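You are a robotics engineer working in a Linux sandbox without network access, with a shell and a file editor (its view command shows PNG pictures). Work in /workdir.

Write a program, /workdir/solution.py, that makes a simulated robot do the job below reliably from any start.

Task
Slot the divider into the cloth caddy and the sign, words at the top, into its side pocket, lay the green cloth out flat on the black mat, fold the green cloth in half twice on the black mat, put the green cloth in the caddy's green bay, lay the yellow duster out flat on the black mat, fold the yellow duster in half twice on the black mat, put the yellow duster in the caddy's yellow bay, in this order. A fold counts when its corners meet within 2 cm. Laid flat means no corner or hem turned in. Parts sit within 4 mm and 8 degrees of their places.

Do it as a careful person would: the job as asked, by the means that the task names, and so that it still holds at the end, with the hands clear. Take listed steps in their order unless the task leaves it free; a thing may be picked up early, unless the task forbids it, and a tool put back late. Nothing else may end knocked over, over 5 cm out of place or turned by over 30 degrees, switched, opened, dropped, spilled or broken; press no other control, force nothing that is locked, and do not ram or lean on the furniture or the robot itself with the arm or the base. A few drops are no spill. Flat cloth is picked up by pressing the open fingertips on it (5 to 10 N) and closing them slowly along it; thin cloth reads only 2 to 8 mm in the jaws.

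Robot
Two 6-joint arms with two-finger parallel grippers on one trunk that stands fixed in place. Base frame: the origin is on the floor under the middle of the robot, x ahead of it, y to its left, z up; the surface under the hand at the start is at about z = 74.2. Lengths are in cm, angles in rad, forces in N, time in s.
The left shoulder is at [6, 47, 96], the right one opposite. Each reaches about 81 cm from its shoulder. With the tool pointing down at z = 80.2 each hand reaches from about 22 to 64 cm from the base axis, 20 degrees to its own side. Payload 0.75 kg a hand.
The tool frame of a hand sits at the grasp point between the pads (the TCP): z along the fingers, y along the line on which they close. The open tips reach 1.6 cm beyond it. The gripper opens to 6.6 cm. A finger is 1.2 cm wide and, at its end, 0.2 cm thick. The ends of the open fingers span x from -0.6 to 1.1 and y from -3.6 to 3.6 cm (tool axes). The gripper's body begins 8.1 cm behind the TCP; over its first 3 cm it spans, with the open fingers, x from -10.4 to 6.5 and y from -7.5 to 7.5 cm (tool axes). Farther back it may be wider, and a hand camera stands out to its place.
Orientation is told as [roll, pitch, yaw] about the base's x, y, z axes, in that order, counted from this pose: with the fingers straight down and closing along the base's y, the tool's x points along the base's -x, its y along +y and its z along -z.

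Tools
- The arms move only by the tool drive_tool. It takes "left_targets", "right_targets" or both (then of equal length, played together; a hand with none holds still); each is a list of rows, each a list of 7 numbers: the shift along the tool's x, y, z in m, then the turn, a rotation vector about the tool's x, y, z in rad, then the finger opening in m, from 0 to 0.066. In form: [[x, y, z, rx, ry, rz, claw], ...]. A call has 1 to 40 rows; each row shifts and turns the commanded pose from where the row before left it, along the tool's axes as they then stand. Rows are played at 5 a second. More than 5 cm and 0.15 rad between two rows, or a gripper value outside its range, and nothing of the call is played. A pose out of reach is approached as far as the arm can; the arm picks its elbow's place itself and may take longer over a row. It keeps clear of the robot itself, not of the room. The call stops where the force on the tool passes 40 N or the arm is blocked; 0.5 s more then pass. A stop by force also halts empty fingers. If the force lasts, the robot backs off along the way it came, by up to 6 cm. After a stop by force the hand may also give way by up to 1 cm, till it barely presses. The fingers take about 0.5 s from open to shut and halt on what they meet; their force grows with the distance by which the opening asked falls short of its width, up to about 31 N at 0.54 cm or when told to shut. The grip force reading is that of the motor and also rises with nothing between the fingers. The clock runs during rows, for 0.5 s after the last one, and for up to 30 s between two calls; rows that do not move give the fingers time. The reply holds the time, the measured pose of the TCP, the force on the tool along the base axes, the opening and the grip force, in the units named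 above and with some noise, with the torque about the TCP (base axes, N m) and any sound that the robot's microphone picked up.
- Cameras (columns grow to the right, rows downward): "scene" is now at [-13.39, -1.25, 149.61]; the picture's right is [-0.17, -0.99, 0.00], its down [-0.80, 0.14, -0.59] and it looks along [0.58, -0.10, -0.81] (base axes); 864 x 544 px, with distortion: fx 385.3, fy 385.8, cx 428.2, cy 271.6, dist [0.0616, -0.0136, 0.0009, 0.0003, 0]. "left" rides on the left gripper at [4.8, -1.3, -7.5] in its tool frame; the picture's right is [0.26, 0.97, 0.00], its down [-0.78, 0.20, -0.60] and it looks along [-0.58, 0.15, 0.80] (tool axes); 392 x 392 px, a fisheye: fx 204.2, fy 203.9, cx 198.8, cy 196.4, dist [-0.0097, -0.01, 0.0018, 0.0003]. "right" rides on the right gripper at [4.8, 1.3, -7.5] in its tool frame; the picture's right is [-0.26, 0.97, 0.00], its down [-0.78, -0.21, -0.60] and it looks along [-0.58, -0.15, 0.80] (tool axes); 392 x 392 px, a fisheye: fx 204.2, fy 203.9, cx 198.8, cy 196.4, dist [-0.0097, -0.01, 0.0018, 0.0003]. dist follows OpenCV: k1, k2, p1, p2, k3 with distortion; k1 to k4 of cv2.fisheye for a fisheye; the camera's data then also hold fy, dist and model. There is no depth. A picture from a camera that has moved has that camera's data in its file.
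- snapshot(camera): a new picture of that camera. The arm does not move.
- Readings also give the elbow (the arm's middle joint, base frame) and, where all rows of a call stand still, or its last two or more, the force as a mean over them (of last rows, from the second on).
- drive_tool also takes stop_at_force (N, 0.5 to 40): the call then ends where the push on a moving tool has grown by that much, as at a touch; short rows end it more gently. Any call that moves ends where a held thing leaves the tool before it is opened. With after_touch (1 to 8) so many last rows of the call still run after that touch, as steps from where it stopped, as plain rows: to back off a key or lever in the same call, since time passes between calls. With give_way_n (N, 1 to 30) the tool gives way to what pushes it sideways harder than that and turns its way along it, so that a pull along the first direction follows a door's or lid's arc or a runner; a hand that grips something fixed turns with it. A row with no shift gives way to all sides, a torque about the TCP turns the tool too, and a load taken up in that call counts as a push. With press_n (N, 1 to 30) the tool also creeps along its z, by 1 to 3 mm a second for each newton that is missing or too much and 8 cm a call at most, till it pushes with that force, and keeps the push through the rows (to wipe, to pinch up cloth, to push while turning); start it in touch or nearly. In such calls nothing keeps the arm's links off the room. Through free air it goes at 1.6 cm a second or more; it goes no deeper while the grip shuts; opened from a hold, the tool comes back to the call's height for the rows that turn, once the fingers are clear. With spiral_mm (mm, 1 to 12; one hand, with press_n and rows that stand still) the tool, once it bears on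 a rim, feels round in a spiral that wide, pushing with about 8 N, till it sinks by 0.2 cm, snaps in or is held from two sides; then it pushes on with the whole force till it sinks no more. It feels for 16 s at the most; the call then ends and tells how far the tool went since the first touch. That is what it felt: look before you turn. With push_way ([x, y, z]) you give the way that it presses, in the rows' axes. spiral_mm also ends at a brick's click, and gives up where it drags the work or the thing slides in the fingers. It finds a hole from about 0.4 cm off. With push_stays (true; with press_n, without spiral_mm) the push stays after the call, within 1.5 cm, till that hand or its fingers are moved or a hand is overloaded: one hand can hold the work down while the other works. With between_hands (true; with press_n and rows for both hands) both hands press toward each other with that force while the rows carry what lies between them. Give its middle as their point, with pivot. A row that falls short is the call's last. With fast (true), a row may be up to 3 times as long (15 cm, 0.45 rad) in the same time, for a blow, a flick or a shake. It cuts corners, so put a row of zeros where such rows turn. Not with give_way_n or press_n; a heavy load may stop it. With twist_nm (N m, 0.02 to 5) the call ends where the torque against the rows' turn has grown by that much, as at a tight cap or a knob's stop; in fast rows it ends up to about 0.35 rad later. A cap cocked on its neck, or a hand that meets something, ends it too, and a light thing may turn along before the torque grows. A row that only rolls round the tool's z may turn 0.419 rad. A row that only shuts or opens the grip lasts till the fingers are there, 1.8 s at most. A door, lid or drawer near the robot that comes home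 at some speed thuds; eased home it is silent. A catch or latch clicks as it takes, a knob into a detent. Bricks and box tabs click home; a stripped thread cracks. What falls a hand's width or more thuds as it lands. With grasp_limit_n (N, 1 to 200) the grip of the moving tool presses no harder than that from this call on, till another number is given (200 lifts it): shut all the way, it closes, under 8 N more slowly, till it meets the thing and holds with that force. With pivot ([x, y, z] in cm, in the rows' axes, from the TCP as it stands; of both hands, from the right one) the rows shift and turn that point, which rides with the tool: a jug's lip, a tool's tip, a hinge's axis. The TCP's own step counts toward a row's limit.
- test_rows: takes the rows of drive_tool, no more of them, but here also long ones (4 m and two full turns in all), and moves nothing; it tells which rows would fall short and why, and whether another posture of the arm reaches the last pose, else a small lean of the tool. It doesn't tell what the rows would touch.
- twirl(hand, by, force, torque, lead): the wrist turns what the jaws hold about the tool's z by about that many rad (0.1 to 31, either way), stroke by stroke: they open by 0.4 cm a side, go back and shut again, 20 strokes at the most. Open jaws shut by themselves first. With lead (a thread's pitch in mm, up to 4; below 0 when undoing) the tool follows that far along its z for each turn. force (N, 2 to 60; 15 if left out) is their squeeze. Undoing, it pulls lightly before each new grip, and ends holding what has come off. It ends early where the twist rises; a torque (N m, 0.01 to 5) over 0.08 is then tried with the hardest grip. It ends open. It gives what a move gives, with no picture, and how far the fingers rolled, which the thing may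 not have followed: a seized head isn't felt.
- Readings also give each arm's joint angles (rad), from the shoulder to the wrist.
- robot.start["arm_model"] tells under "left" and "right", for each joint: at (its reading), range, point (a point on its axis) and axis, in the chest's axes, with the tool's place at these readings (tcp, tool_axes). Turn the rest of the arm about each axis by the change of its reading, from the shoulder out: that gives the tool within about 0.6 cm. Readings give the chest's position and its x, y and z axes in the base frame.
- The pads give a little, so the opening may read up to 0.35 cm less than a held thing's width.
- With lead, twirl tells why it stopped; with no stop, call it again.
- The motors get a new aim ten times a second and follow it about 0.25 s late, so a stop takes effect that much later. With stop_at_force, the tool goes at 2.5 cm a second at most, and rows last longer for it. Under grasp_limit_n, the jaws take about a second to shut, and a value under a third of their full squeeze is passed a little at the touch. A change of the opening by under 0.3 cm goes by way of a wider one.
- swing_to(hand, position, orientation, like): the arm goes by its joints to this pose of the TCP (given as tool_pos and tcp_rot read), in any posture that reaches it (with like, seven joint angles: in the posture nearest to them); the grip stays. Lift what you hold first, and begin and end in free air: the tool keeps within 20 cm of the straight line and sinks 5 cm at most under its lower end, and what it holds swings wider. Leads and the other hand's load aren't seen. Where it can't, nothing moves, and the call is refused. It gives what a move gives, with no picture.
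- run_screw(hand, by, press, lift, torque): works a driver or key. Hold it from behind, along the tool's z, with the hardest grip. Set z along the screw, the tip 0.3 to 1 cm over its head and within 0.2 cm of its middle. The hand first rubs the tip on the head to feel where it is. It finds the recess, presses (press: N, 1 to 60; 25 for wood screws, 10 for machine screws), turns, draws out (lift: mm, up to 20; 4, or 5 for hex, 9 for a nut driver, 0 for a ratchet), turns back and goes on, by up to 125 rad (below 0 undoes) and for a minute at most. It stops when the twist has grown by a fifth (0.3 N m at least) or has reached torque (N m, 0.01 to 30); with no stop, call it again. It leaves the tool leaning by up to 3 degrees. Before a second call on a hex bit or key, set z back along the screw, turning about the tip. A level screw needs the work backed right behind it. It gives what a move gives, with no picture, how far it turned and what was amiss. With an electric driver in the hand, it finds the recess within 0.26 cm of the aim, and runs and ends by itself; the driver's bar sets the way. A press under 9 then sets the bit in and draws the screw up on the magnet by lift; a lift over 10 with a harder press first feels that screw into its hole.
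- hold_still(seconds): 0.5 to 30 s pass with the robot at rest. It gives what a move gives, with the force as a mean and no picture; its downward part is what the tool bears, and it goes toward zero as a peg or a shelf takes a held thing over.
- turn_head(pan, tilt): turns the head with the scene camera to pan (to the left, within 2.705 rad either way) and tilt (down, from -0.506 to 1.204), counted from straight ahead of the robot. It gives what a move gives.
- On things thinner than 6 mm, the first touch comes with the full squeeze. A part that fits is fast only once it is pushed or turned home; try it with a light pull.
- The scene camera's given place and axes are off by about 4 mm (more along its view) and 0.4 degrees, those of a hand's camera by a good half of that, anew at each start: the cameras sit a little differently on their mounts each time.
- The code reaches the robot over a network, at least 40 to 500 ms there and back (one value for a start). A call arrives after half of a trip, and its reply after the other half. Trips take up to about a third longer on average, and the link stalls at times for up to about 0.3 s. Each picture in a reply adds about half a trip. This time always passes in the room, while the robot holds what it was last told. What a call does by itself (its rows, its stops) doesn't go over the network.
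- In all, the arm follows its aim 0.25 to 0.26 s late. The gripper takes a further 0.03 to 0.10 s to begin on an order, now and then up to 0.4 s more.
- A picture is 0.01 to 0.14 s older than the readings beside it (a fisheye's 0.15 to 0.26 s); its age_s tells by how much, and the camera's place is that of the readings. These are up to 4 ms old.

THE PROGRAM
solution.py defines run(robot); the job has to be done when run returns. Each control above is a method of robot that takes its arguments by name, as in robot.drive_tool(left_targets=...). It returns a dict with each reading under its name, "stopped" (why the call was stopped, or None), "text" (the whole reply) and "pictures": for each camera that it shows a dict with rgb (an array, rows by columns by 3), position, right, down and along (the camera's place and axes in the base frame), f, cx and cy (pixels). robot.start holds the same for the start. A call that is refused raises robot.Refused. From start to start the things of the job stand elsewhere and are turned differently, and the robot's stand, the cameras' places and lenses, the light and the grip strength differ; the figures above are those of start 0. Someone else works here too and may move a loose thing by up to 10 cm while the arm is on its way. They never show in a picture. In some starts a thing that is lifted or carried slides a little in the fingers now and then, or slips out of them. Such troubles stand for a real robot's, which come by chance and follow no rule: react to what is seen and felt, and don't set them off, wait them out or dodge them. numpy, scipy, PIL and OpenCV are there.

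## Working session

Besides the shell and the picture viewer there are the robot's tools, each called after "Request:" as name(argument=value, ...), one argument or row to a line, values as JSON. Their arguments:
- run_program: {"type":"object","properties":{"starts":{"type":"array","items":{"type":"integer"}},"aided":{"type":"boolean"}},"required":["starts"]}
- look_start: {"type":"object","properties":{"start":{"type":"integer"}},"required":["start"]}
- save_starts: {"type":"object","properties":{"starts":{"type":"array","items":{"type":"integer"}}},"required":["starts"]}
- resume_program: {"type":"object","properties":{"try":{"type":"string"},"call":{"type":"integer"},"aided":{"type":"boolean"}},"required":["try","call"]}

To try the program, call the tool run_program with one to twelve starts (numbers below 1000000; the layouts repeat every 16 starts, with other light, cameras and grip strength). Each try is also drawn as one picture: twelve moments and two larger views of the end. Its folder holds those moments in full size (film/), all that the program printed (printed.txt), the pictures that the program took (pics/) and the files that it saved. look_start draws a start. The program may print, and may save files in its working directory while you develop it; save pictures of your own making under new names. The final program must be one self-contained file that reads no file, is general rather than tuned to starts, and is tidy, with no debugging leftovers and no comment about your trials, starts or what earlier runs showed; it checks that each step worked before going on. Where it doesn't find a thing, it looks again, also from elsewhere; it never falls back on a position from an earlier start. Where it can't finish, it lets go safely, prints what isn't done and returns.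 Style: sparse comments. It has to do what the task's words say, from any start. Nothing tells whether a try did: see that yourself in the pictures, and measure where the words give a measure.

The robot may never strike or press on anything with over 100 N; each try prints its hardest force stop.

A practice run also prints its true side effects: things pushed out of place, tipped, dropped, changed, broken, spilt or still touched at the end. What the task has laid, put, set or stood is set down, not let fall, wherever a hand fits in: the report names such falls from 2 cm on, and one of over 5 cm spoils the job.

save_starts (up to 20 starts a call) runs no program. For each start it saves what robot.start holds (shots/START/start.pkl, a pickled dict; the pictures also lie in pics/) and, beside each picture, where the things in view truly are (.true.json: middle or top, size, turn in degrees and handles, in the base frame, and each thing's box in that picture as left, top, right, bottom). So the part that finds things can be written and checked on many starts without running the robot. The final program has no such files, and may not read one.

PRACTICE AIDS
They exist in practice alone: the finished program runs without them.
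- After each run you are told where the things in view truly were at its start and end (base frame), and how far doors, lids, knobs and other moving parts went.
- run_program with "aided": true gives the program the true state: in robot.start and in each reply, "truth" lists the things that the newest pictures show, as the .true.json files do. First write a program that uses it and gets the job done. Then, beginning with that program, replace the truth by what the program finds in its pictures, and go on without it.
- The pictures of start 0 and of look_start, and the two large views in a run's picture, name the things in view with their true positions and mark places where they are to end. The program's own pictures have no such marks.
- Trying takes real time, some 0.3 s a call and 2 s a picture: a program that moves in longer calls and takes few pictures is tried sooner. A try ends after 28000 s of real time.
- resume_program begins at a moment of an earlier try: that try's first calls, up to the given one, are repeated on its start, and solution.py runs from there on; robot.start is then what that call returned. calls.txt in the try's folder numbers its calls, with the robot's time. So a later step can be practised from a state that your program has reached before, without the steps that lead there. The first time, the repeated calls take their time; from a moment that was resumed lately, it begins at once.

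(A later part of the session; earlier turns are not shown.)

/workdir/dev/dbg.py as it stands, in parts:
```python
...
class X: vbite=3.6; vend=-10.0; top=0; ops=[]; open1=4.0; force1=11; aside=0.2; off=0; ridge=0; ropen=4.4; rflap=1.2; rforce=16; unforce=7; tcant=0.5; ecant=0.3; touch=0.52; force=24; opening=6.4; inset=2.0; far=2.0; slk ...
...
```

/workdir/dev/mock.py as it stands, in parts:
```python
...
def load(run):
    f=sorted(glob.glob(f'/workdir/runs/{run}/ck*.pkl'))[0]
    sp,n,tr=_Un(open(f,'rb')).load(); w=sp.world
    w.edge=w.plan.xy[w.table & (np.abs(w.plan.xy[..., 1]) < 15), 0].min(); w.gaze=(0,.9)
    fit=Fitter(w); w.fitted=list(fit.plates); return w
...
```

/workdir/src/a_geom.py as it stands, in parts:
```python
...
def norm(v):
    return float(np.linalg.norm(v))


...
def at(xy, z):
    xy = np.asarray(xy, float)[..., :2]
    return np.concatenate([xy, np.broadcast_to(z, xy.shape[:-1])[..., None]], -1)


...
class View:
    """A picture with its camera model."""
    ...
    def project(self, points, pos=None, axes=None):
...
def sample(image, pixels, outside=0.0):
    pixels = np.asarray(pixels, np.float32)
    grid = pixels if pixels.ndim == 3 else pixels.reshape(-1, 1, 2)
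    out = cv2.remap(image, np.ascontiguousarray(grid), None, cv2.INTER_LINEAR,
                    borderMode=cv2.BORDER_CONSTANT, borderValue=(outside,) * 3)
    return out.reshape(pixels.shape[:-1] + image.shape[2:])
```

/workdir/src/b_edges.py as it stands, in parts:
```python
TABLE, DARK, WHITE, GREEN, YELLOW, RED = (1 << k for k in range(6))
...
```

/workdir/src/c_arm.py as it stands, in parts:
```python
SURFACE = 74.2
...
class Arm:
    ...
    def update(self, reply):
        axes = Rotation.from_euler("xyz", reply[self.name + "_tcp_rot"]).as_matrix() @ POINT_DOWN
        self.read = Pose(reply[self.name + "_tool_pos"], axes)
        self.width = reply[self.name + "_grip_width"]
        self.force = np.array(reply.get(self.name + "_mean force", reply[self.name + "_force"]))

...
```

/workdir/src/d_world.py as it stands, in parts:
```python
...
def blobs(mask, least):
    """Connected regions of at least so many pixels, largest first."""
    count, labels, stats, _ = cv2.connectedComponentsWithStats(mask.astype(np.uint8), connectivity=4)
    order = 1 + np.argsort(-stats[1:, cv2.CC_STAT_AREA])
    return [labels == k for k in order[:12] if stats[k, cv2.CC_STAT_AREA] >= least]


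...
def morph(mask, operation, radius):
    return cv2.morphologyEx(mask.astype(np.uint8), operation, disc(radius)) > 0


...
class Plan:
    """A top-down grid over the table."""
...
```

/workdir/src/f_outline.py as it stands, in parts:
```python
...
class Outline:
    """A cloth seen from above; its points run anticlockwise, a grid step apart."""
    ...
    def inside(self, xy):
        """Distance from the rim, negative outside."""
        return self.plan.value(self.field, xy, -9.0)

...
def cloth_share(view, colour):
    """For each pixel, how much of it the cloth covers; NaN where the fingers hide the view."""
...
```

```bash
cd /workdir && cat runs/08[689]_*/log.txt | grep -A1 -E '^M [gy] flat' | grep -v '^--' | paste - - | sed -E 's/ at \[.*\]\s+M +short/ short/; s/^M //' | sort -s -k1,1 | awk '$1=="y"' | cut -c1-150; cat dev/flats.py
```

```text
y flat0 140 t247 open 0.95 sides [26.5 26.2 27.  26.5] z [0.6 0.2 0.1 0.1] box [27.8 27.8] short [1.2  0.64 1.15 0.63]
y flat0 310 t587 open 0.96 sides [25.7 27.1 26.8 26.7] z [0.1 1.2 0.9 1.4] box [27.8 27.8] short [0.73 0.46 1.33 0.86]
y flat0 447 t841 open 0.95 sides [26.4 26.1 27.1 26. ] z [1.1 0.1 0.1 0.1] box [27.5 27.7] short [0.7  0.55 1.05 0.8 ]
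y flat0 133 t223 open 0.95 sides [26.7 26.7 27.3 26. ] z [1.2 0.5 0.3 0.1] box [27.7 28.5] short [0.79 0.04 2.65 0.56]
y flat1 144 t241 open 0.95 sides [26.7 26.7 27.3 26.6] z [1.2 0.5 0.3 0.1] box [27.7 28.5] short [0.81 0.04 1.9  0.58]
y flat0 338 t624 open 0.96 sides [24.6 26.3 26.9 27.3] z [1.7 1.5 0.7 0.1] box [27.8 28.9] short [0.52 0.94 0.71 2.78]
y flat1 349 t642 open 0.97 sides [25.7 26.3 27.  27.5] z [1.7 1.5 0.7 0.1] box [27.8 28.7] short [0.5  0.9  0.68 1.43]
y flat0 568 t1082 open 0.94 sides [26.3 26.2 26.9 24.9] z [0.6 0.1 0.7 1. ] box [27.7 27.7] short [0.64 2.01 0.34 1.39]
y flat0 137 t237 open 0.95 sides [26.3 25.5 27.3 27.4] z [1.2 0.1 0.1 0.5] box [27.5 27.6] short [0.91 1.71 0.81 0.72]
y flat0 263 t457 open 0.97 sides [27.2 27.6 25.2 26.2] z [0.1 0.1 0.1 0.1] box [27.6 27.7] short [1.78 1.14 0.26 1.11]
y flat0 408 t737 open 0.96 sides [24.7 26.3 25.4 25.9] z [0.1 1.6 1.5 0.5] box [27.8 27.8] short [1.67 0.63 2.48 0.89]
y flat1 425 t767 open 0.96 sides [24.8 26.9 25.9 26.4] z [0.1 1.2 1.5 0.7] box [27.8 27.8] short [1.1  0.66 1.77 0.89]
y flat0 499 t911 open 0.96 sides [26.7 26.1 25.1 26.3] z [1.1 0.4 0.1 0.7] box [27.2 28. ] short [1.23 1.3  0.31 1.44]
y flat1 517 t942 open 0.96 sides [26.4 26.3 26.1 26.4] z [1.1 0.1 0.1 0.7] box [27.2 27.8] short [0.42 1.3  0.58 1.15]
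y flat0 368 t793 open 0.96 sides [26.3 25.9 25.4 26.5] z [0.1 0.1 0.6 1.5] box [27.5 27.9] short [1.94 0.76 1.71 0.58]
y flat0 153 t260 open 0.96 sides [26.5 26.2 26.5 25.5] z [0.9 0.1 0.1 1.7] box [27.8 28.3] short [1.85 0.33 1.8  0.51]
y flat0 341 t645 open 0.98 sides [26.8 26.2 26.1 25.9] z [0.9 0.1 0.1 0.6] box [27.7 28.1] short [1.56 0.24 1.17 1.14]
y flat0 481 t905 open 0.97 sides [27.  26.5 25.8 25.1] z [0.1 0.8 1.2 0.2] box [27.8 28.1] short [0.41 1.3  1.15 1.8 ]
y flat1 501 t937 open 0.97 sides [27.2 26.9 26.  25.9] z [0.2 0.7 1.1 0.2] box [27.7 28. ] short [0.3  0.89 1.31 0.81]
y flat0 273 t601 open 0.97 sides [26.3 26.1 26.  25.8] z [0.2 1.5 0.1 1.7] box [27.7 27.8] short [0.67 1.03 0.45 1.79]
y flat1 289 t632 open 0.96 sides [26.9 26.2 26.  25.5] z [0.2 1.2 0.1 1.9] box [27.8 27.9] short [0.63 1.38 0.63 1.82]
y flat0 386 t849 open 0.96 sides [25.5 24.1 26.2 27.2] z [1.4 0.1 1.  0.1] box [27.9 28.5] short [2.38 0.44 2.48 0.71]
y flat1 402 t882 open 0.96 sides [26.5 24.  26.1 27. ] z [1.4 0.1 1.  0.1] box [28.  28.1] short [2.21 0.46 1.61 0.64]
y flat0 421 t920 open 0.97 sides [26.4 26.4 27.1 25.8] z [1.2 0.1 0.9 0.1] box [28.  28.4] short [1.11 0.21 1.56 0.81]
y flat1 440 t956 open 0.97 sides [26.7 26.1 27.2 26.8] z [1.2 0.1 0.9 0.1] box [28.1 28.1] short [1.32 0.22 1.64 0.81]
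y flat0 354 t747 open 0.93 sides [24.7 26.4 26.8 25.9] z [0.1 0.1 0.5 0.1] box [27.6 28.4] short [2.7  1.   2.06 0.91]
y flat1 373 t782 open 0.93 sides [25.8 26.4 26.3 26.5] z [0.1 0.1 0.6 0.1] box [27.6 28.5] short [1.49 1.15 2.5  0.79]
y flat0 390 t828 open 0.95 sides [24.8 26.6 25.9 26.6] z [0.1 0.1 0.1 0.1] box [27.9 28.2] short [2.33 1.03 1.77 1.74]
y flat1 407 t861 open 0.93 sides [26.1 26.7 25.8 26.5] z [0.1 0.1 0.3 0.1] box [27.5 28.2] short [1.11 0.93 2.27 1.16]
y flat0 425 t902 open 0.96 sides [26.6 26.8 25.9 27.2] z [0.2 0.1 0.9 0.1] box [27.9 28.4] short [1.   0.58 1.54 0.85]
y flat1 436 t920 open 0.95 sides [26.6 26.7 26.5 27.3] z [0.2 0.1 0.9 0.1] box [27.9 28.3] short [0.96 0.58 1.83 0.94]
y flat0 586 t1243 open 0.96 sides [26.3 25.6 25.3 26.2] z [0.8 1.1 1.6 0.5] box [27.9 27.9] short [0.96 0.59 1.24 1.09]
y flat0 207 t437 open 0.96 sides [27.4 26.6 25.9 26.1] z [0.5 0.9 0.1 0.1] box [27.2 27.8] short [0.36 0.99 0.5  0.42]
y flat0 369 t801 open 0.95 sides [25.8 25.4 25.4 25.1] z [1.6 0.1 0.8 1.9] box [27.5 28.3] short [2.22 0.56 1.83 0.49]
y flat1 387 t839 open 0.94 sides [25.9 26.2 26.5 25.9] z [1.6 0.1 0.9 1.7] box [27.6 28.2] short [1.51 0.56 1.42 0.54]
y flat0 546 t1203 open 0.91 sides [26.4 25.3 26.3 24.8] z [1.9 1.7 0.1 0.1] box [27.5 28.5] short [1.8  2.4  0.31 1.31]
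y flat1 564 t1241 open 0.91 sides [26.3 25.3 26.9 26.1] z [1.9 1.3 0.2 0.1] box [27.4 28.4] short [0.5  2.49 0.29 1.27]
y flat0 414 t719 open 0.98 sides [26.2 26.8 27.5 25.5] z [0.9 0.1 0.1 0.7] box [27.6 28.3] short [ 0.65 -0.25  2.07  0.46]
y flat1 424 t737 open 0.97 sides [26.6 26.8 27.5 26.2] z [0.9 0.1 0.1 1.2] box [27.6 28.1] short [ 0.63 -0.19  1.29  0.48]
y flat0 644 t1195 open 0.93 sides [25.4 24.6 26.2 24.1] z [1.9 0.9 0.1 0.3] box [27.3 28. ] short [1.43 1.99 1.52 1.45]
y flat1 665 t1234 open 0.93 sides [25.1 24.7 26.2 26. ] z [1.9 0.1 0.1 0.1] box [27.6 27.7] short [0.44 1.49 1.88 1.79]
y flat0 302 t526 open 0.96 sides [26.  26.1 26.5 26.3] z [0.6 0.1 0.2 0.9] box [27.7 28.1] short [1.39 0.28 1.7  0.59]
y flat1 320 t556 open 0.96 sides [26.3 26.5 26.4 26.5] z [0.6 0.1 0.2 1.2] box [27.6 28.2] short [1.19 0.3  1.72 0.61]
y flat0 498 t896 open 0.96 sides [26.5 26.7 26.6 24.6] z [0.6 0.2 0.1 1. ] box [27.4 27.8] short [1.47 0.67 0.68 0.57]
y flat1 508 t915 open 0.97 sides [26.7 26.9 26.7 24.9] z [0.6 0.2 0.1 0.8] box [27.6 27.6] short [0.99 0.79 0.7  0.67]
y flat0 280 t558 open 0.96 sides [25.2 26.5 26.2 27.4] z [0.1 0.3 0.2 0.2] box [27.3 28. ] short [0.63 1.77 0.23 1.65]
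y flat1 299 t593 open 0.97 sides [26.1 26.9 26.8 27.4] z [0.1 0.3 0.2 0.2] box [27.4 27.8] short [0.62 0.99 0.18 1.08]
y flat0 371 t730 open 0.95 sides [25.5 26.6 26.7 27.1] z [0.1 0.2 0.1 0.1] box [27.5 27.7] short [ 1.17 -0.06  1.03  0.29]
y flat0 488 t972 open 0.99 sides [26.9 26.1 25.6 27. ] z [0.1 1.7 0.7 0.7] box [27.6 28. ] short [0.67 1.21 0.72 0.79]
y flat0 455 t1064 open 0.97 sides [26.  25.  26.6 26.4] z [1.4 0.1 0.3 1.5] box [27.7 27.8] short [2.51 0.62 0.85 0.44]
y flat1 464 t1086 open 0.98 sides [26.  26.3 26.8 26.4] z [1.4 0.1 0.3 1.5] box [27.7 27.9] short [1.   0.88 0.85 0.47]
y flat0 378 t726 open 0.97 sides [26.8 26.7 26.7 26.2] z [0.5 1.4 0.4 0.2] box [27.6 27.8] short [0.41 0.35 0.55 1.11]
y flat0 575 t1139 open 0.96 sides [26.  26.5 27.  26.7] z [1.1 0.1 0.6 0.1] box [27.6 27.9] short [0.39 0.64 1.09 0.65]
y flat0 256 t494 open 0.96 sides [27.2 25.6 26.  26.4] z [1.2 0.1 1.3 1.1] box [27.8 28.1] short [1.64 0.47 0.77 0.91]
y flat1 265 t513 open 0.96 sides [27.2 25.8 26.2 26.4] z [1.2 0.1 1.3 1.1] box [27.8 28.1] short [1.29 0.47 0.78 0.91]
y flat0 450 t866 open 0.97 sides [25.9 27.  27.2 26.7] z [0.1 0.3 0.1 0.1] box [27.5 27.8] short [1.21 0.75 0.75 0.54]
y flat0 353 t717 open 0.98 sides [27.1 26.9 26.2 26.8] z [0.7 0.1 0.6 0.1] box [27.9 28.2] short [1.09 0.3  1.47 0.65]
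y flat1 364 t736 open 0.98 sides [26.9 26.9 26.2 26.8] z [0.7 0.1 0.6 0.1] box [27.9 28.2] short [1.09 0.3  1.47 0.65]
y flat0 343 t651 open 0.96 sides [25.8 25.5 26.7 27. ] z [0.1 0.2 0.1 0.1] box [27.4 28.1] short [1.56 1.74 0.9  0.88]
y flat1 361 t683 open 0.95 sides [26.2 25.6 26.4 27. ] z [0.1 0.2 0.1 0.1] box [27.3 28.1] short [1.12 1.86 0.91 0.84]
import json,glob,sys,cv2,numpy as np
ims=[]
for d in sorted(glob.glob(f'runs/{sys.argv[1]}_start*')):
    try: R=[json.loads(l) for l in open(d+'/rec.jsonl')]
    except: continue
    for r in R:
        if r['colour']==sys.argv[2] and r['tag'] in sys.argv[3].split(','):
            g=glob.glob(d+'/d%03d_*look.png'%r['n'])
            if g:
                im=cv2.imread(g[0])[35:285,35:285].copy(); cv2.putText(im,d[-2:]+' %d '%r['n']+r['tag'],(2,14),0,0.45,(255,0,255),1); ims.append(im)
n=6
while len(ims)%n: ims.append(ims[0]*0)
cv2.imwrite('v/a.png',np.vstack([np.hstack(ims[i:i+n]) for i in range(0,len(ims),n)]))
```

```bash
cd /workdir && cat > dev/x17.py <<'E'
import sys,glob,pickle,re,json
exec(''.join(open(f).read() for f in sorted(glob.glob('src/[a-f]_*.py'))))
np.set_printoptions(precision=1,suppress=True,linewidth=220,floatmode='fixed',sign=' ')
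out=[]
for d in sorted(glob.glob('runs/08[3-9]_start*')):
    try: R=[json.loads(l) for l in open(d+'/rec.jsonl')]
    except: continue
    for i,r in enumerate(R):
        if r['tag']!='f1' or r['c'] is None: continue
        g=glob.glob(d+'/h%03d_look.pkl'%r['n'])
        if not g: continue
        dd,c,colour=pickle.load(open(g[0],'rb'))
        v=View.__new__(View); v.__dict__.update(dd); th=0.3 if colour==GREEN else 0.15; z=SURFACE+0.15+th
        plan=Plan(c.mean(0)[:2]-[8,20],c.mean(0)[:2]+[24,20],0.25)
        found=blobs(morph(sample(cloth_share(v,colour),v.project(at(plan.xy,z)),np.nan)>0.45,cv2.MORPH_CLOSE,1),700)
        if not found: continue
        o=Outline(plan,ndi.binary_fill_holes(found[0]),z)
        pairs=min((((0,1),(2,3)),((0,3),(1,2))),key=lambda p:sum(norm(c[a]-c[b]) for a,b in p))
        e=max(norm((c[a]-c[b])[:2]) for a,b in pairs); e3=max(norm(c[a]-c[b]) for a,b in pairs)
        box=cv2.boxPoints(cv2.minAreaRect(o.points.astype(np.float32))); s,l=sorted(cv2.minAreaRect(o.points.astype(np.float32))[1])
        box=box[np.argsort(box[:,0])]
        nxt=[q for q in R[i+1:i+9] if q['tag'] in('f2','f1','nip1')][:1]
        sp=np.nan
        if nxt and nxt[0]['tag']=='f2' and nxt[0]['c']: q=np.array(nxt[0]['c'])[:,:2]; sp=max(norm(a-b) for a in q for b in q)
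        if e<5 and l<31 and s<18: out.append((r['colour'],d[5:8]+d[14:],r['n'],e,e3,s,l,o.area/s/l,-o.inside(box)[:2].min(),-o.inside(box)[2:].min(),sp))
for col in 'gy':
    for o in sorted([o for o in out if o[0]==col],key=lambda o:o[3]): print('%s %s %d e %.1f 3d %.1f box %.1f %.1f fill %.3f near %.1f far %.1f -> %.1f'%o)
E
python dev/x17.py
```

```text
g 089122 574 e 0.3 3d 0.8 box 15.3 28.0 fill 0.964 near 0.8 far 0.3 -> 2.9
g 08696 459 e 0.3 3d 1.4 box 14.7 28.2 fill 0.986 near 0.7 far 0.3 -> 2.8
g 08694 174 e 0.3 3d 1.0 box 15.1 27.9 fill 0.948 near 0.8 far 0.4 -> 3.9
g 08696 152 e 0.4 3d 1.0 box 15.1 28.1 fill 0.952 near 1.2 far 0.5 -> 4.3
g 08688 321 e 0.4 3d 1.0 box 15.1 28.2 fill 0.943 near 0.8 far 0.5 -> 2.3
g 089114 382 e 0.4 3d 1.2 box 15.0 28.0 fill 0.962 near 0.9 far 0.1 -> 3.6
g 08690 355 e 0.4 3d 1.0 box 15.5 28.2 fill 0.943 near 1.2 far 0.3 -> 27.7
g 08468 201 e 0.4 3d 0.8 box 15.2 28.1 fill 0.932 near 1.8 far 0.9 -> 2.7
g 08688 565 e 0.4 3d 1.2 box 15.3 28.4 fill 0.936 near 1.7 far 0.5 -> 2.2
g 08686 303 e 0.5 3d 0.8 box 15.3 28.0 fill 0.935 near 1.0 far 0.4 -> 3.8
g 089118 147 e 0.5 3d 0.9 box 15.3 28.7 fill 0.944 near 0.9 far 0.7 -> 2.9
g 08686 452 e 0.5 3d 0.6 box 15.2 28.3 fill 0.939 near 0.8 far 0.3 -> 3.0
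g 089115 187 e 0.5 3d 0.7 box 14.9 28.1 fill 0.964 near 1.0 far 0.4 -> 2.7
g 089117 161 e 0.5 3d 0.8 box 15.7 28.0 fill 0.912 near 1.5 far 0.5 -> 2.7
g 089116 309 e 0.6 3d 1.0 box 14.9 28.4 fill 0.965 near 1.0 far 0.5 -> 4.0
g 089119 288 e 0.6 3d 0.8 box 15.6 28.3 fill 0.908 near 1.7 far 0.8 -> 4.3
g 089120 427 e 0.6 3d 1.4 box 14.7 28.6 fill 0.956 near 1.2 far 0.6 -> 3.6
g 08688 181 e 0.6 3d 0.7 box 14.9 28.2 fill 0.959 near 0.7 far 0.4 -> 4.0
g 08688 451 e 0.6 3d 1.5 box 15.2 28.4 fill 0.925 near 1.1 far 0.6 -> 25.2
g 089113 579 e 0.6 3d 1.3 box 14.8 28.6 fill 0.957 near 1.0 far 0.6 -> 2.9
g 08686 172 e 0.6 3d 1.0 box 15.2 28.2 fill 0.955 near 1.0 far 0.5 -> 2.4
g 08786 173 e 0.6 3d 1.0 box 15.2 28.2 fill 0.954 near 1.0 far 0.5 -> nan
g 089115 634 e 0.6 3d 0.8 box 15.4 28.2 fill 0.938 near 1.1 far 0.3 -> nan
g 08694 324 e 0.7 3d 1.1 box 15.4 28.3 fill 0.943 near 1.3 far 0.7 -> 3.4
g 089116 165 e 0.7 3d 1.3 box 15.4 28.2 fill 0.941 near 1.5 far 0.4 -> 3.2
g 089122 198 e 0.8 3d 0.9 box 15.3 28.3 fill 0.929 near 1.4 far 0.5 -> 3.8
g 089113 153 e 0.8 3d 1.0 box 15.5 28.2 fill 0.927 near 1.1 far 0.7 -> 4.5
g 089118 540 e 0.8 3d 0.8 box 15.4 28.5 fill 0.939 near 1.0 far 0.7 -> 21.2
g 089121 517 e 0.8 3d 1.1 box 15.1 28.2 fill 0.954 near 0.9 far 0.2 -> 3.1
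g 089121 243 e 1.0 3d 1.6 box 15.1 28.0 fill 0.953 near 1.3 far 0.6 -> 2.6
g 088102 260 e 1.0 3d 1.2 box 15.4 28.9 fill 0.927 near 1.5 far 0.8 -> 3.3
g 088100 523 e 1.1 3d 1.2 box 15.0 28.7 fill 0.938 near 1.3 far 0.6 -> 2.8
g 08690 519 e 1.2 3d 1.2 box 15.2 28.9 fill 0.931 near 1.4 far 1.1 -> 1.8
g 089114 247 e 1.4 3d 1.4 box 15.4 28.6 fill 0.920 near 1.4 far 1.0 -> 2.7
g 08694 465 e 1.4 3d 1.4 box 15.1 28.4 fill 0.960 near 1.0 far 0.4 -> 2.9
g 089118 428 e 1.7 3d 1.9 box 15.7 28.5 fill 0.914 near 1.7 far 0.9 -> 5.0
g 088100 187 e 1.8 3d 1.8 box 15.9 28.3 fill 0.910 near 1.4 far 0.7 -> 2.4
g 088106 191 e 1.8 3d 2.2 box 15.9 28.7 fill 0.950 near 1.4 far 0.9 -> 5.5
g 088108 202 e 2.1 3d 2.3 box 16.5 28.2 fill 0.946 near 1.3 far 0.3 -> nan
g 08696 638 e 2.2 3d 2.2 box 16.2 28.5 fill 0.959 near 1.5 far 0.5 -> nan
g 08690 194 e 2.2 3d 2.3 box 16.4 28.2 fill 0.956 near 1.2 far 0.2 -> nan
g 088104 586 e 2.3 3d 2.4 box 16.0 28.2 fill 0.966 near 1.1 far 0.7 -> 3.2
g 088102 583 e 2.3 3d 2.4 box 16.8 28.9 fill 0.932 near 1.5 far 0.9 -> nan
g 088110 203 e 2.4 3d 2.5 box 15.8 28.2 fill 0.970 near 1.0 far 0.3 -> 4.4
g 088108 314 e 2.4 3d 2.6 box 15.8 28.8 fill 0.925 near 1.5 far 0.5 -> 4.2
g 088102 414 e 2.4 3d 2.6 box 16.7 28.5 fill 0.940 near 1.3 far 0.5 -> nan
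g 088104 498 e 2.5 3d 2.8 box 16.4 28.0 fill 0.940 near 1.3 far 0.7 -> nan
g 088108 534 e 2.5 3d 2.5 box 16.3 28.3 fill 0.952 near 1.4 far 0.2 -> nan
g 088108 604 e 2.5 3d 2.7 box 16.6 28.4 fill 0.953 near 1.4 far 0.2 -> nan
g 088110 599 e 2.5 3d 2.7 box 16.7 28.0 fill 0.935 near 1.4 far 0.3 -> nan
g 088110 356 e 2.5 3d 2.7 box 16.5 28.0 fill 0.948 near 1.4 far 0.3 -> nan
g 088110 512 e 2.6 3d 2.6 box 16.4 28.1 fill 0.943 near 1.4 far 0.3 -> nan
g 088106 494 e 2.6 3d 2.7 box 16.7 28.6 fill 0.926 near 2.3 far 0.6 -> nan
g 08696 305 e 2.6 3d 2.7 box 16.0 29.2 fill 0.925 near 2.0 far 0.8 -> 3.0
g 089120 294 e 2.7 3d 2.7 box 15.8 29.2 fill 0.911 near 2.0 far 0.9 -> 17.7
g 08690 266 e 3.0 3d 3.1 box 16.6 29.0 fill 0.904 near 1.8 far 0.8 -> nan
g 088106 351 e 3.5 3d 3.7 box 16.2 28.4 fill 0.953 near 1.2 far 0.6 -> 5.1
g 088106 611 e 3.9 3d 3.9 box 16.1 28.4 fill 0.969 near 1.1 far 0.3 -> nan
g 088104 276 e 4.8 3d 4.8 box 16.4 28.8 fill 0.920 near 2.5 far 0.8 -> nan
y 089119 473 e 0.3 3d 0.4 box 14.1 27.8 fill 0.983 near 0.6 far 0.5 -> 4.2
y 08697 523 e 0.4 3d 1.4 box 14.4 27.9 fill 0.975 near 1.4 far 0.5 -> 1.1
y 08691 448 e 0.6 3d 1.3 box 14.2 27.8 fill 0.974 near 1.3 far 0.3 -> 27.6
y 089117 394 e 0.6 3d 0.7 box 14.2 27.6 fill 0.985 near 0.4 far 0.3 -> 3.6
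y 08699 311 e 0.6 3d 0.9 box 14.6 27.9 fill 0.960 near 1.7 far 0.2 -> 25.8
y 08687 164 e 0.7 3d 0.9 box 14.2 28.0 fill 0.982 near 0.9 far 0.5 -> 0.7
y 08689 371 e 0.8 3d 0.9 box 14.2 28.4 fill 0.969 near 1.0 far 0.6 -> 3.1
y 08697 176 e 0.9 3d 1.0 box 14.2 28.1 fill 0.980 near 0.8 far 0.5 -> 1.9
y 08699 466 e 1.0 3d 1.0 box 14.2 28.1 fill 0.977 near 1.5 far 0.5 -> 3.4
y 08687 469 e 1.1 3d 1.1 box 14.5 28.0 fill 0.961 near 1.1 far 1.2 -> 25.3
y 089118 288 e 1.2 3d 1.5 box 14.4 28.3 fill 0.970 near 1.1 far 0.6 -> 3.0
y 089115 504 e 1.2 3d 1.9 box 14.1 28.2 fill 0.980 near 1.2 far 0.6 -> 3.1
y 089121 387 e 1.2 3d 1.2 box 14.2 27.7 fill 0.986 near 0.5 far 1.0 -> 2.9
y 08689 169 e 1.3 3d 1.6 box 14.6 27.8 fill 0.970 near 1.1 far 0.4 -> 1.5
y 088105 447 e 1.4 3d 1.5 box 14.3 28.4 fill 0.967 near 1.1 far 0.8 -> 2.3
y 08691 540 e 1.5 3d 1.5 box 14.3 28.7 fill 0.952 near 1.9 far 1.1 -> 2.3
y 08693 385 e 1.6 3d 1.9 box 14.5 27.9 fill 0.962 near 1.7 far 0.5 -> 27.2
y 08697 366 e 1.7 3d 1.7 box 14.4 28.2 fill 0.969 near 0.9 far 0.6 -> 2.6
y 08360 330 e 1.9 3d 1.9 box 14.1 28.0 fill 0.976 near 0.9 far 1.0 -> 3.1
y 08560 330 e 1.9 3d 1.9 box 14.1 28.0 fill 0.976 near 0.9 far 1.0 -> 2.6
y 088107 344 e 1.9 3d 2.0 box 14.5 27.8 fill 0.977 near 1.0 far 1.1 -> 2.9
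y 089117 598 e 2.1 3d 2.1 box 14.8 28.5 fill 0.942 near 1.6 far 0.9 -> 2.7
y 08687 329 e 2.1 3d 2.2 box 14.5 28.4 fill 0.957 near 1.8 far 1.3 -> 5.2
y 089113 395 e 2.1 3d 2.3 box 14.5 27.8 fill 0.948 near 1.0 far 1.0 -> 2.5
y 088107 533 e 2.2 3d 2.2 box 14.4 28.3 fill 0.942 near 1.7 far 1.0 -> 3.7
y 088103 410 e 2.3 3d 2.5 box 14.6 28.9 fill 0.937 near 1.7 far 1.4 -> 2.8
y 088101 460 e 2.5 3d 2.5 box 15.2 28.0 fill 0.952 near 1.0 far 0.8 -> 4.2
y 088103 224 e 2.8 3d 2.8 box 15.3 28.4 fill 0.930 near 2.8 far 0.8 -> 3.6
y 08691 285 e 2.8 3d 2.8 box 15.0 28.0 fill 0.956 near 1.2 far 0.4 -> 4.8
y 08689 593 e 2.9 3d 2.9 box 15.3 27.6 fill 0.954 near 1.1 far 0.5 -> 7.4
y 08691 162 e 3.0 3d 3.0 box 15.3 28.1 fill 0.934 near 1.6 far 0.5 -> 7.3
y 089122 384 e 3.0 3d 3.1 box 15.2 28.0 fill 0.950 near 1.6 far 0.5 -> 4.4
y 089116 483 e 3.3 3d 3.3 box 17.2 26.4 fill 0.682 near 9.0 far 11.1 -> nan
```

```bash
cd /workdir && python - <<'E'
import glob,json,cv2,numpy as np
ims=[]
for col in 'gy':
  for d in sorted(glob.glob('runs/089_start*')):
    for l in open(d+'/rec.jsonl'):
        r=json.loads(l)
        if r['tag']=='stow' and r['colour']==col:
            im=cv2.imread(glob.glob(d+'/d%03d_*above.png'%r['n'])[0]); X=r['X']
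            cv2.putText(im,'%s vb%.1f top%d'%(d[-3:],X['vbite'],X['top']),(2,14),0,0.5,(255,0,255),1); ims.append(im)
while len(ims)%6: ims.append(ims[0]*0)
cv2.imwrite('v/a.png',np.vstack([np.hstack(ims[i:i+6]) for i in range(0,len(ims),6)]))
E
grep -h 'stow room' runs/089_*/log.txt
```

```text
M   stow room [15.8, 10.5, 9.3, 8.4, 4.0, 1.0] [ 0.05  0.16 -0.99]
M   stow room [16.2, 16.1, 7.9, 7.9, 5.2, 1.6] [ 0.05  0.16 -0.99]
M   stow room [15.7, 10.2, 9.3, 8.4, 4.0, 1.0] [ 0.05  0.16 -0.99]
M   stow room [12.8, 4.4, 5.3, 6.8, 4.0, 1.0] [ 0.05  0.16 -0.99]
M   stow room [11.8, 6.5, 4.0, 6.9, 5.2, 1.6] [ 0.05  0.16 -0.99]
M   stow room [16.8, 4.1, 5.3, 6.8, 4.0, 1.0] [ 0.05  0.16 -0.99]
M   stow room [14.6, 3.9, 5.3, 6.8, 4.0, 1.0] [ 0.05  0.16 -0.99]
M   stow room [15.8, 9.6, 9.3, 8.2, 4.7, 1.7] [ 0.05  0.16 -0.99]
M   stow room [15.5, 15.1, 7.9, 7.7, 5.5, 2.2] [ 0.05  0.16 -0.99]
M   stow room [15.2, 9.5, 9.3, 8.2, 4.7, 1.7] [ 0.05  0.16 -0.99]
M   stow room [14.6, 15.1, 7.9, 7.7, 5.5, 2.2] [ 0.05  0.16 -0.99]
M   stow room [17.0, 3.9, 5.3, 6.7, 4.7, 1.7] [ 0.05  0.16 -0.99]
M   stow room [18.0, 6.5, 4.0, 6.6, 5.5, 2.2] [ 0.05  0.16 -0.99]
M   stow room [17.0, 3.7, 5.3, 6.7, 4.7, 1.7] [ 0.05  0.16 -0.99]
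M   stow room [17.0, 6.5, 4.0, 6.6, 5.5, 2.2] [ 0.05  0.16 -0.99]
M   stow room [14.6, 3.7, 5.3, 6.8, 4.0, 1.0] [ 0.05  0.16 -0.99]Traceback (most recent call last):
  File "<stdin>", line 11, in <module>
    return _nx.concatenate(arrs, 1, dtype=dtype, casting=casting)
           ~~~~~~~~~~~~~~~^^^^^^^^^^^^^^^^^^^^^^^^^^^^^^^^^^^^^^^
ValueError: all the input array dimensions except for the concatenation axis must match exactly, but along dimension 0, the array at index 0 has size 320 and the array at index 2 has size 321
```

View /workdir/v/a.png

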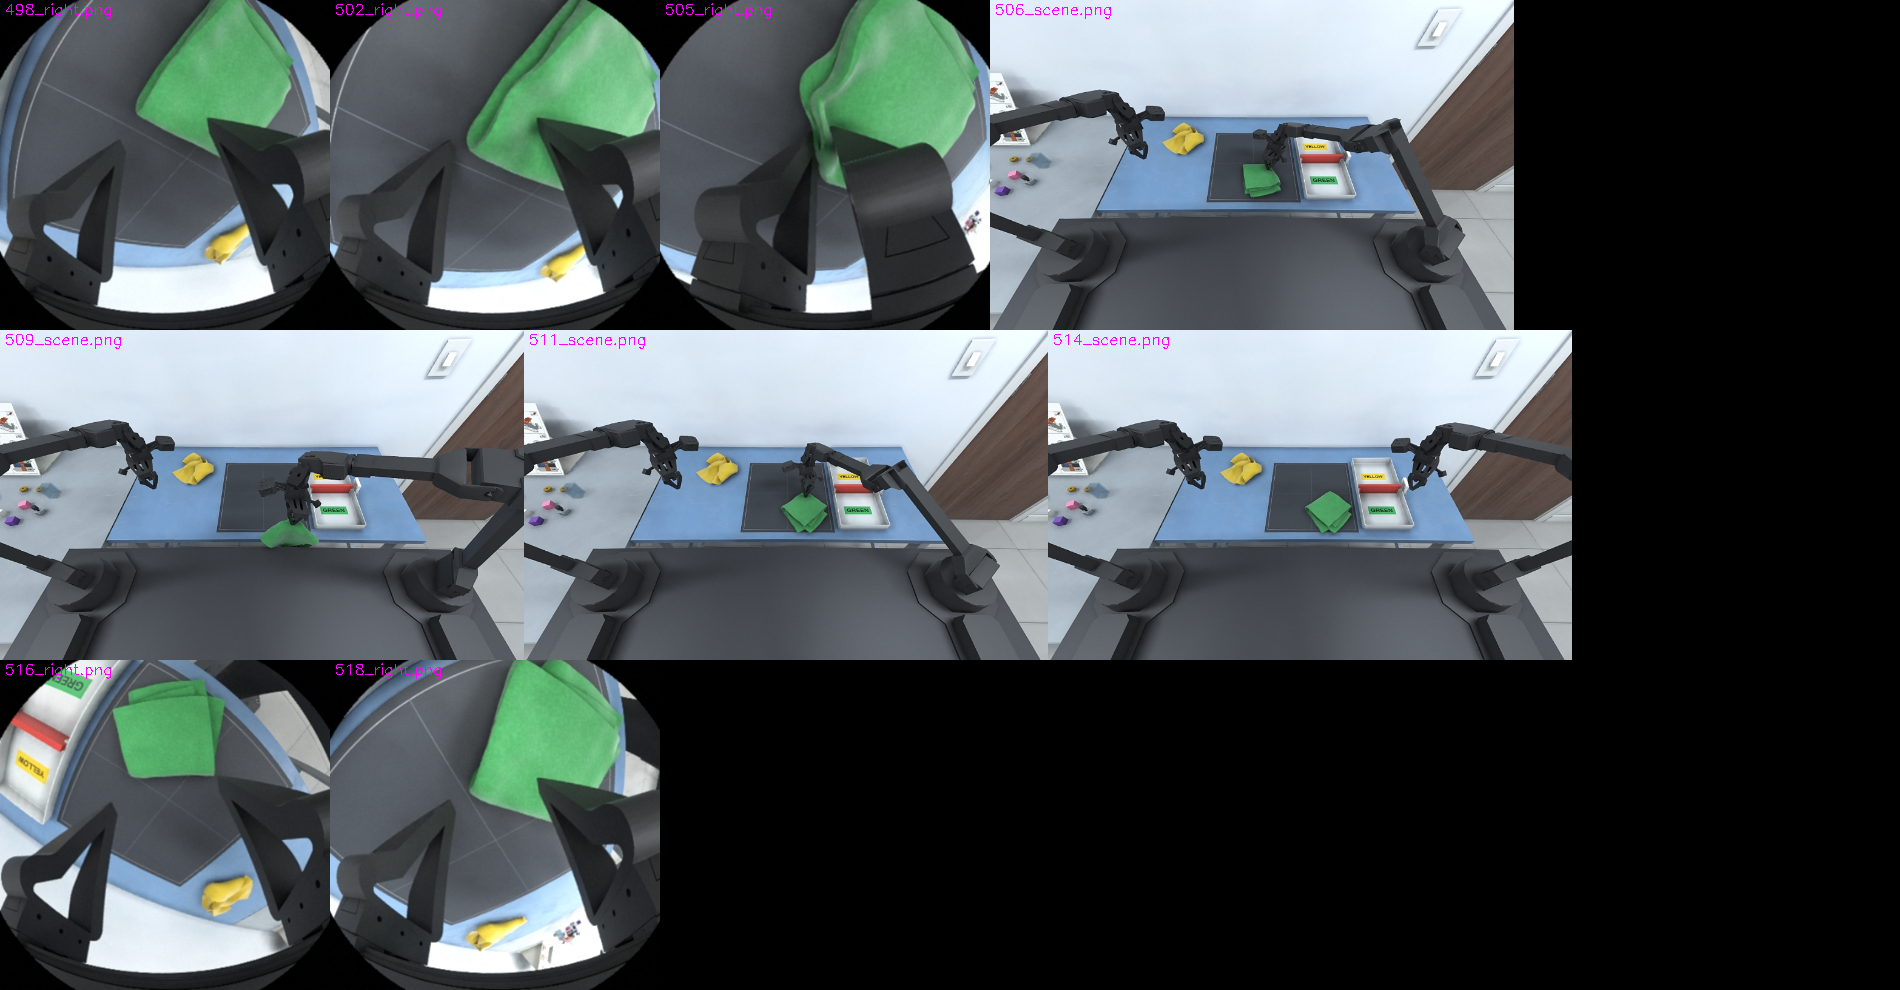

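```bash
cd /workdir && cat > dev/stows.py <<'E'
import glob,json,cv2,sys,numpy as np
ims=[]
for col in 'gy':
  for d in sorted(glob.glob(f'runs/{sys.argv[1]}_start*')):
    for l in open(d+'/rec.jsonl'):
        r=json.loads(l)
        if r['tag'] in sys.argv[2].split(',') and r['colour']==col:
            im=cv2.resize(cv2.imread(glob.glob(d+'/d%03d_*above.png'%r['n'])[0]),(260,260)); X=r['X']
            cv2.putText(im,'%s %d %s'%(d[-3:],r['n'],' '.join(map(str,X.values()))),(2,14),0,0.45,(255,0,255),1); ims.append(im)
while len(ims)%6: ims.append(ims[0]*0)
cv2.imwrite('v/a.png',np.vstack([np.hstack(ims[i:i+6]) for i in range(0,len(ims),6)]))
E
python dev/stows.py 089 stow
```

```text
(no output)
```

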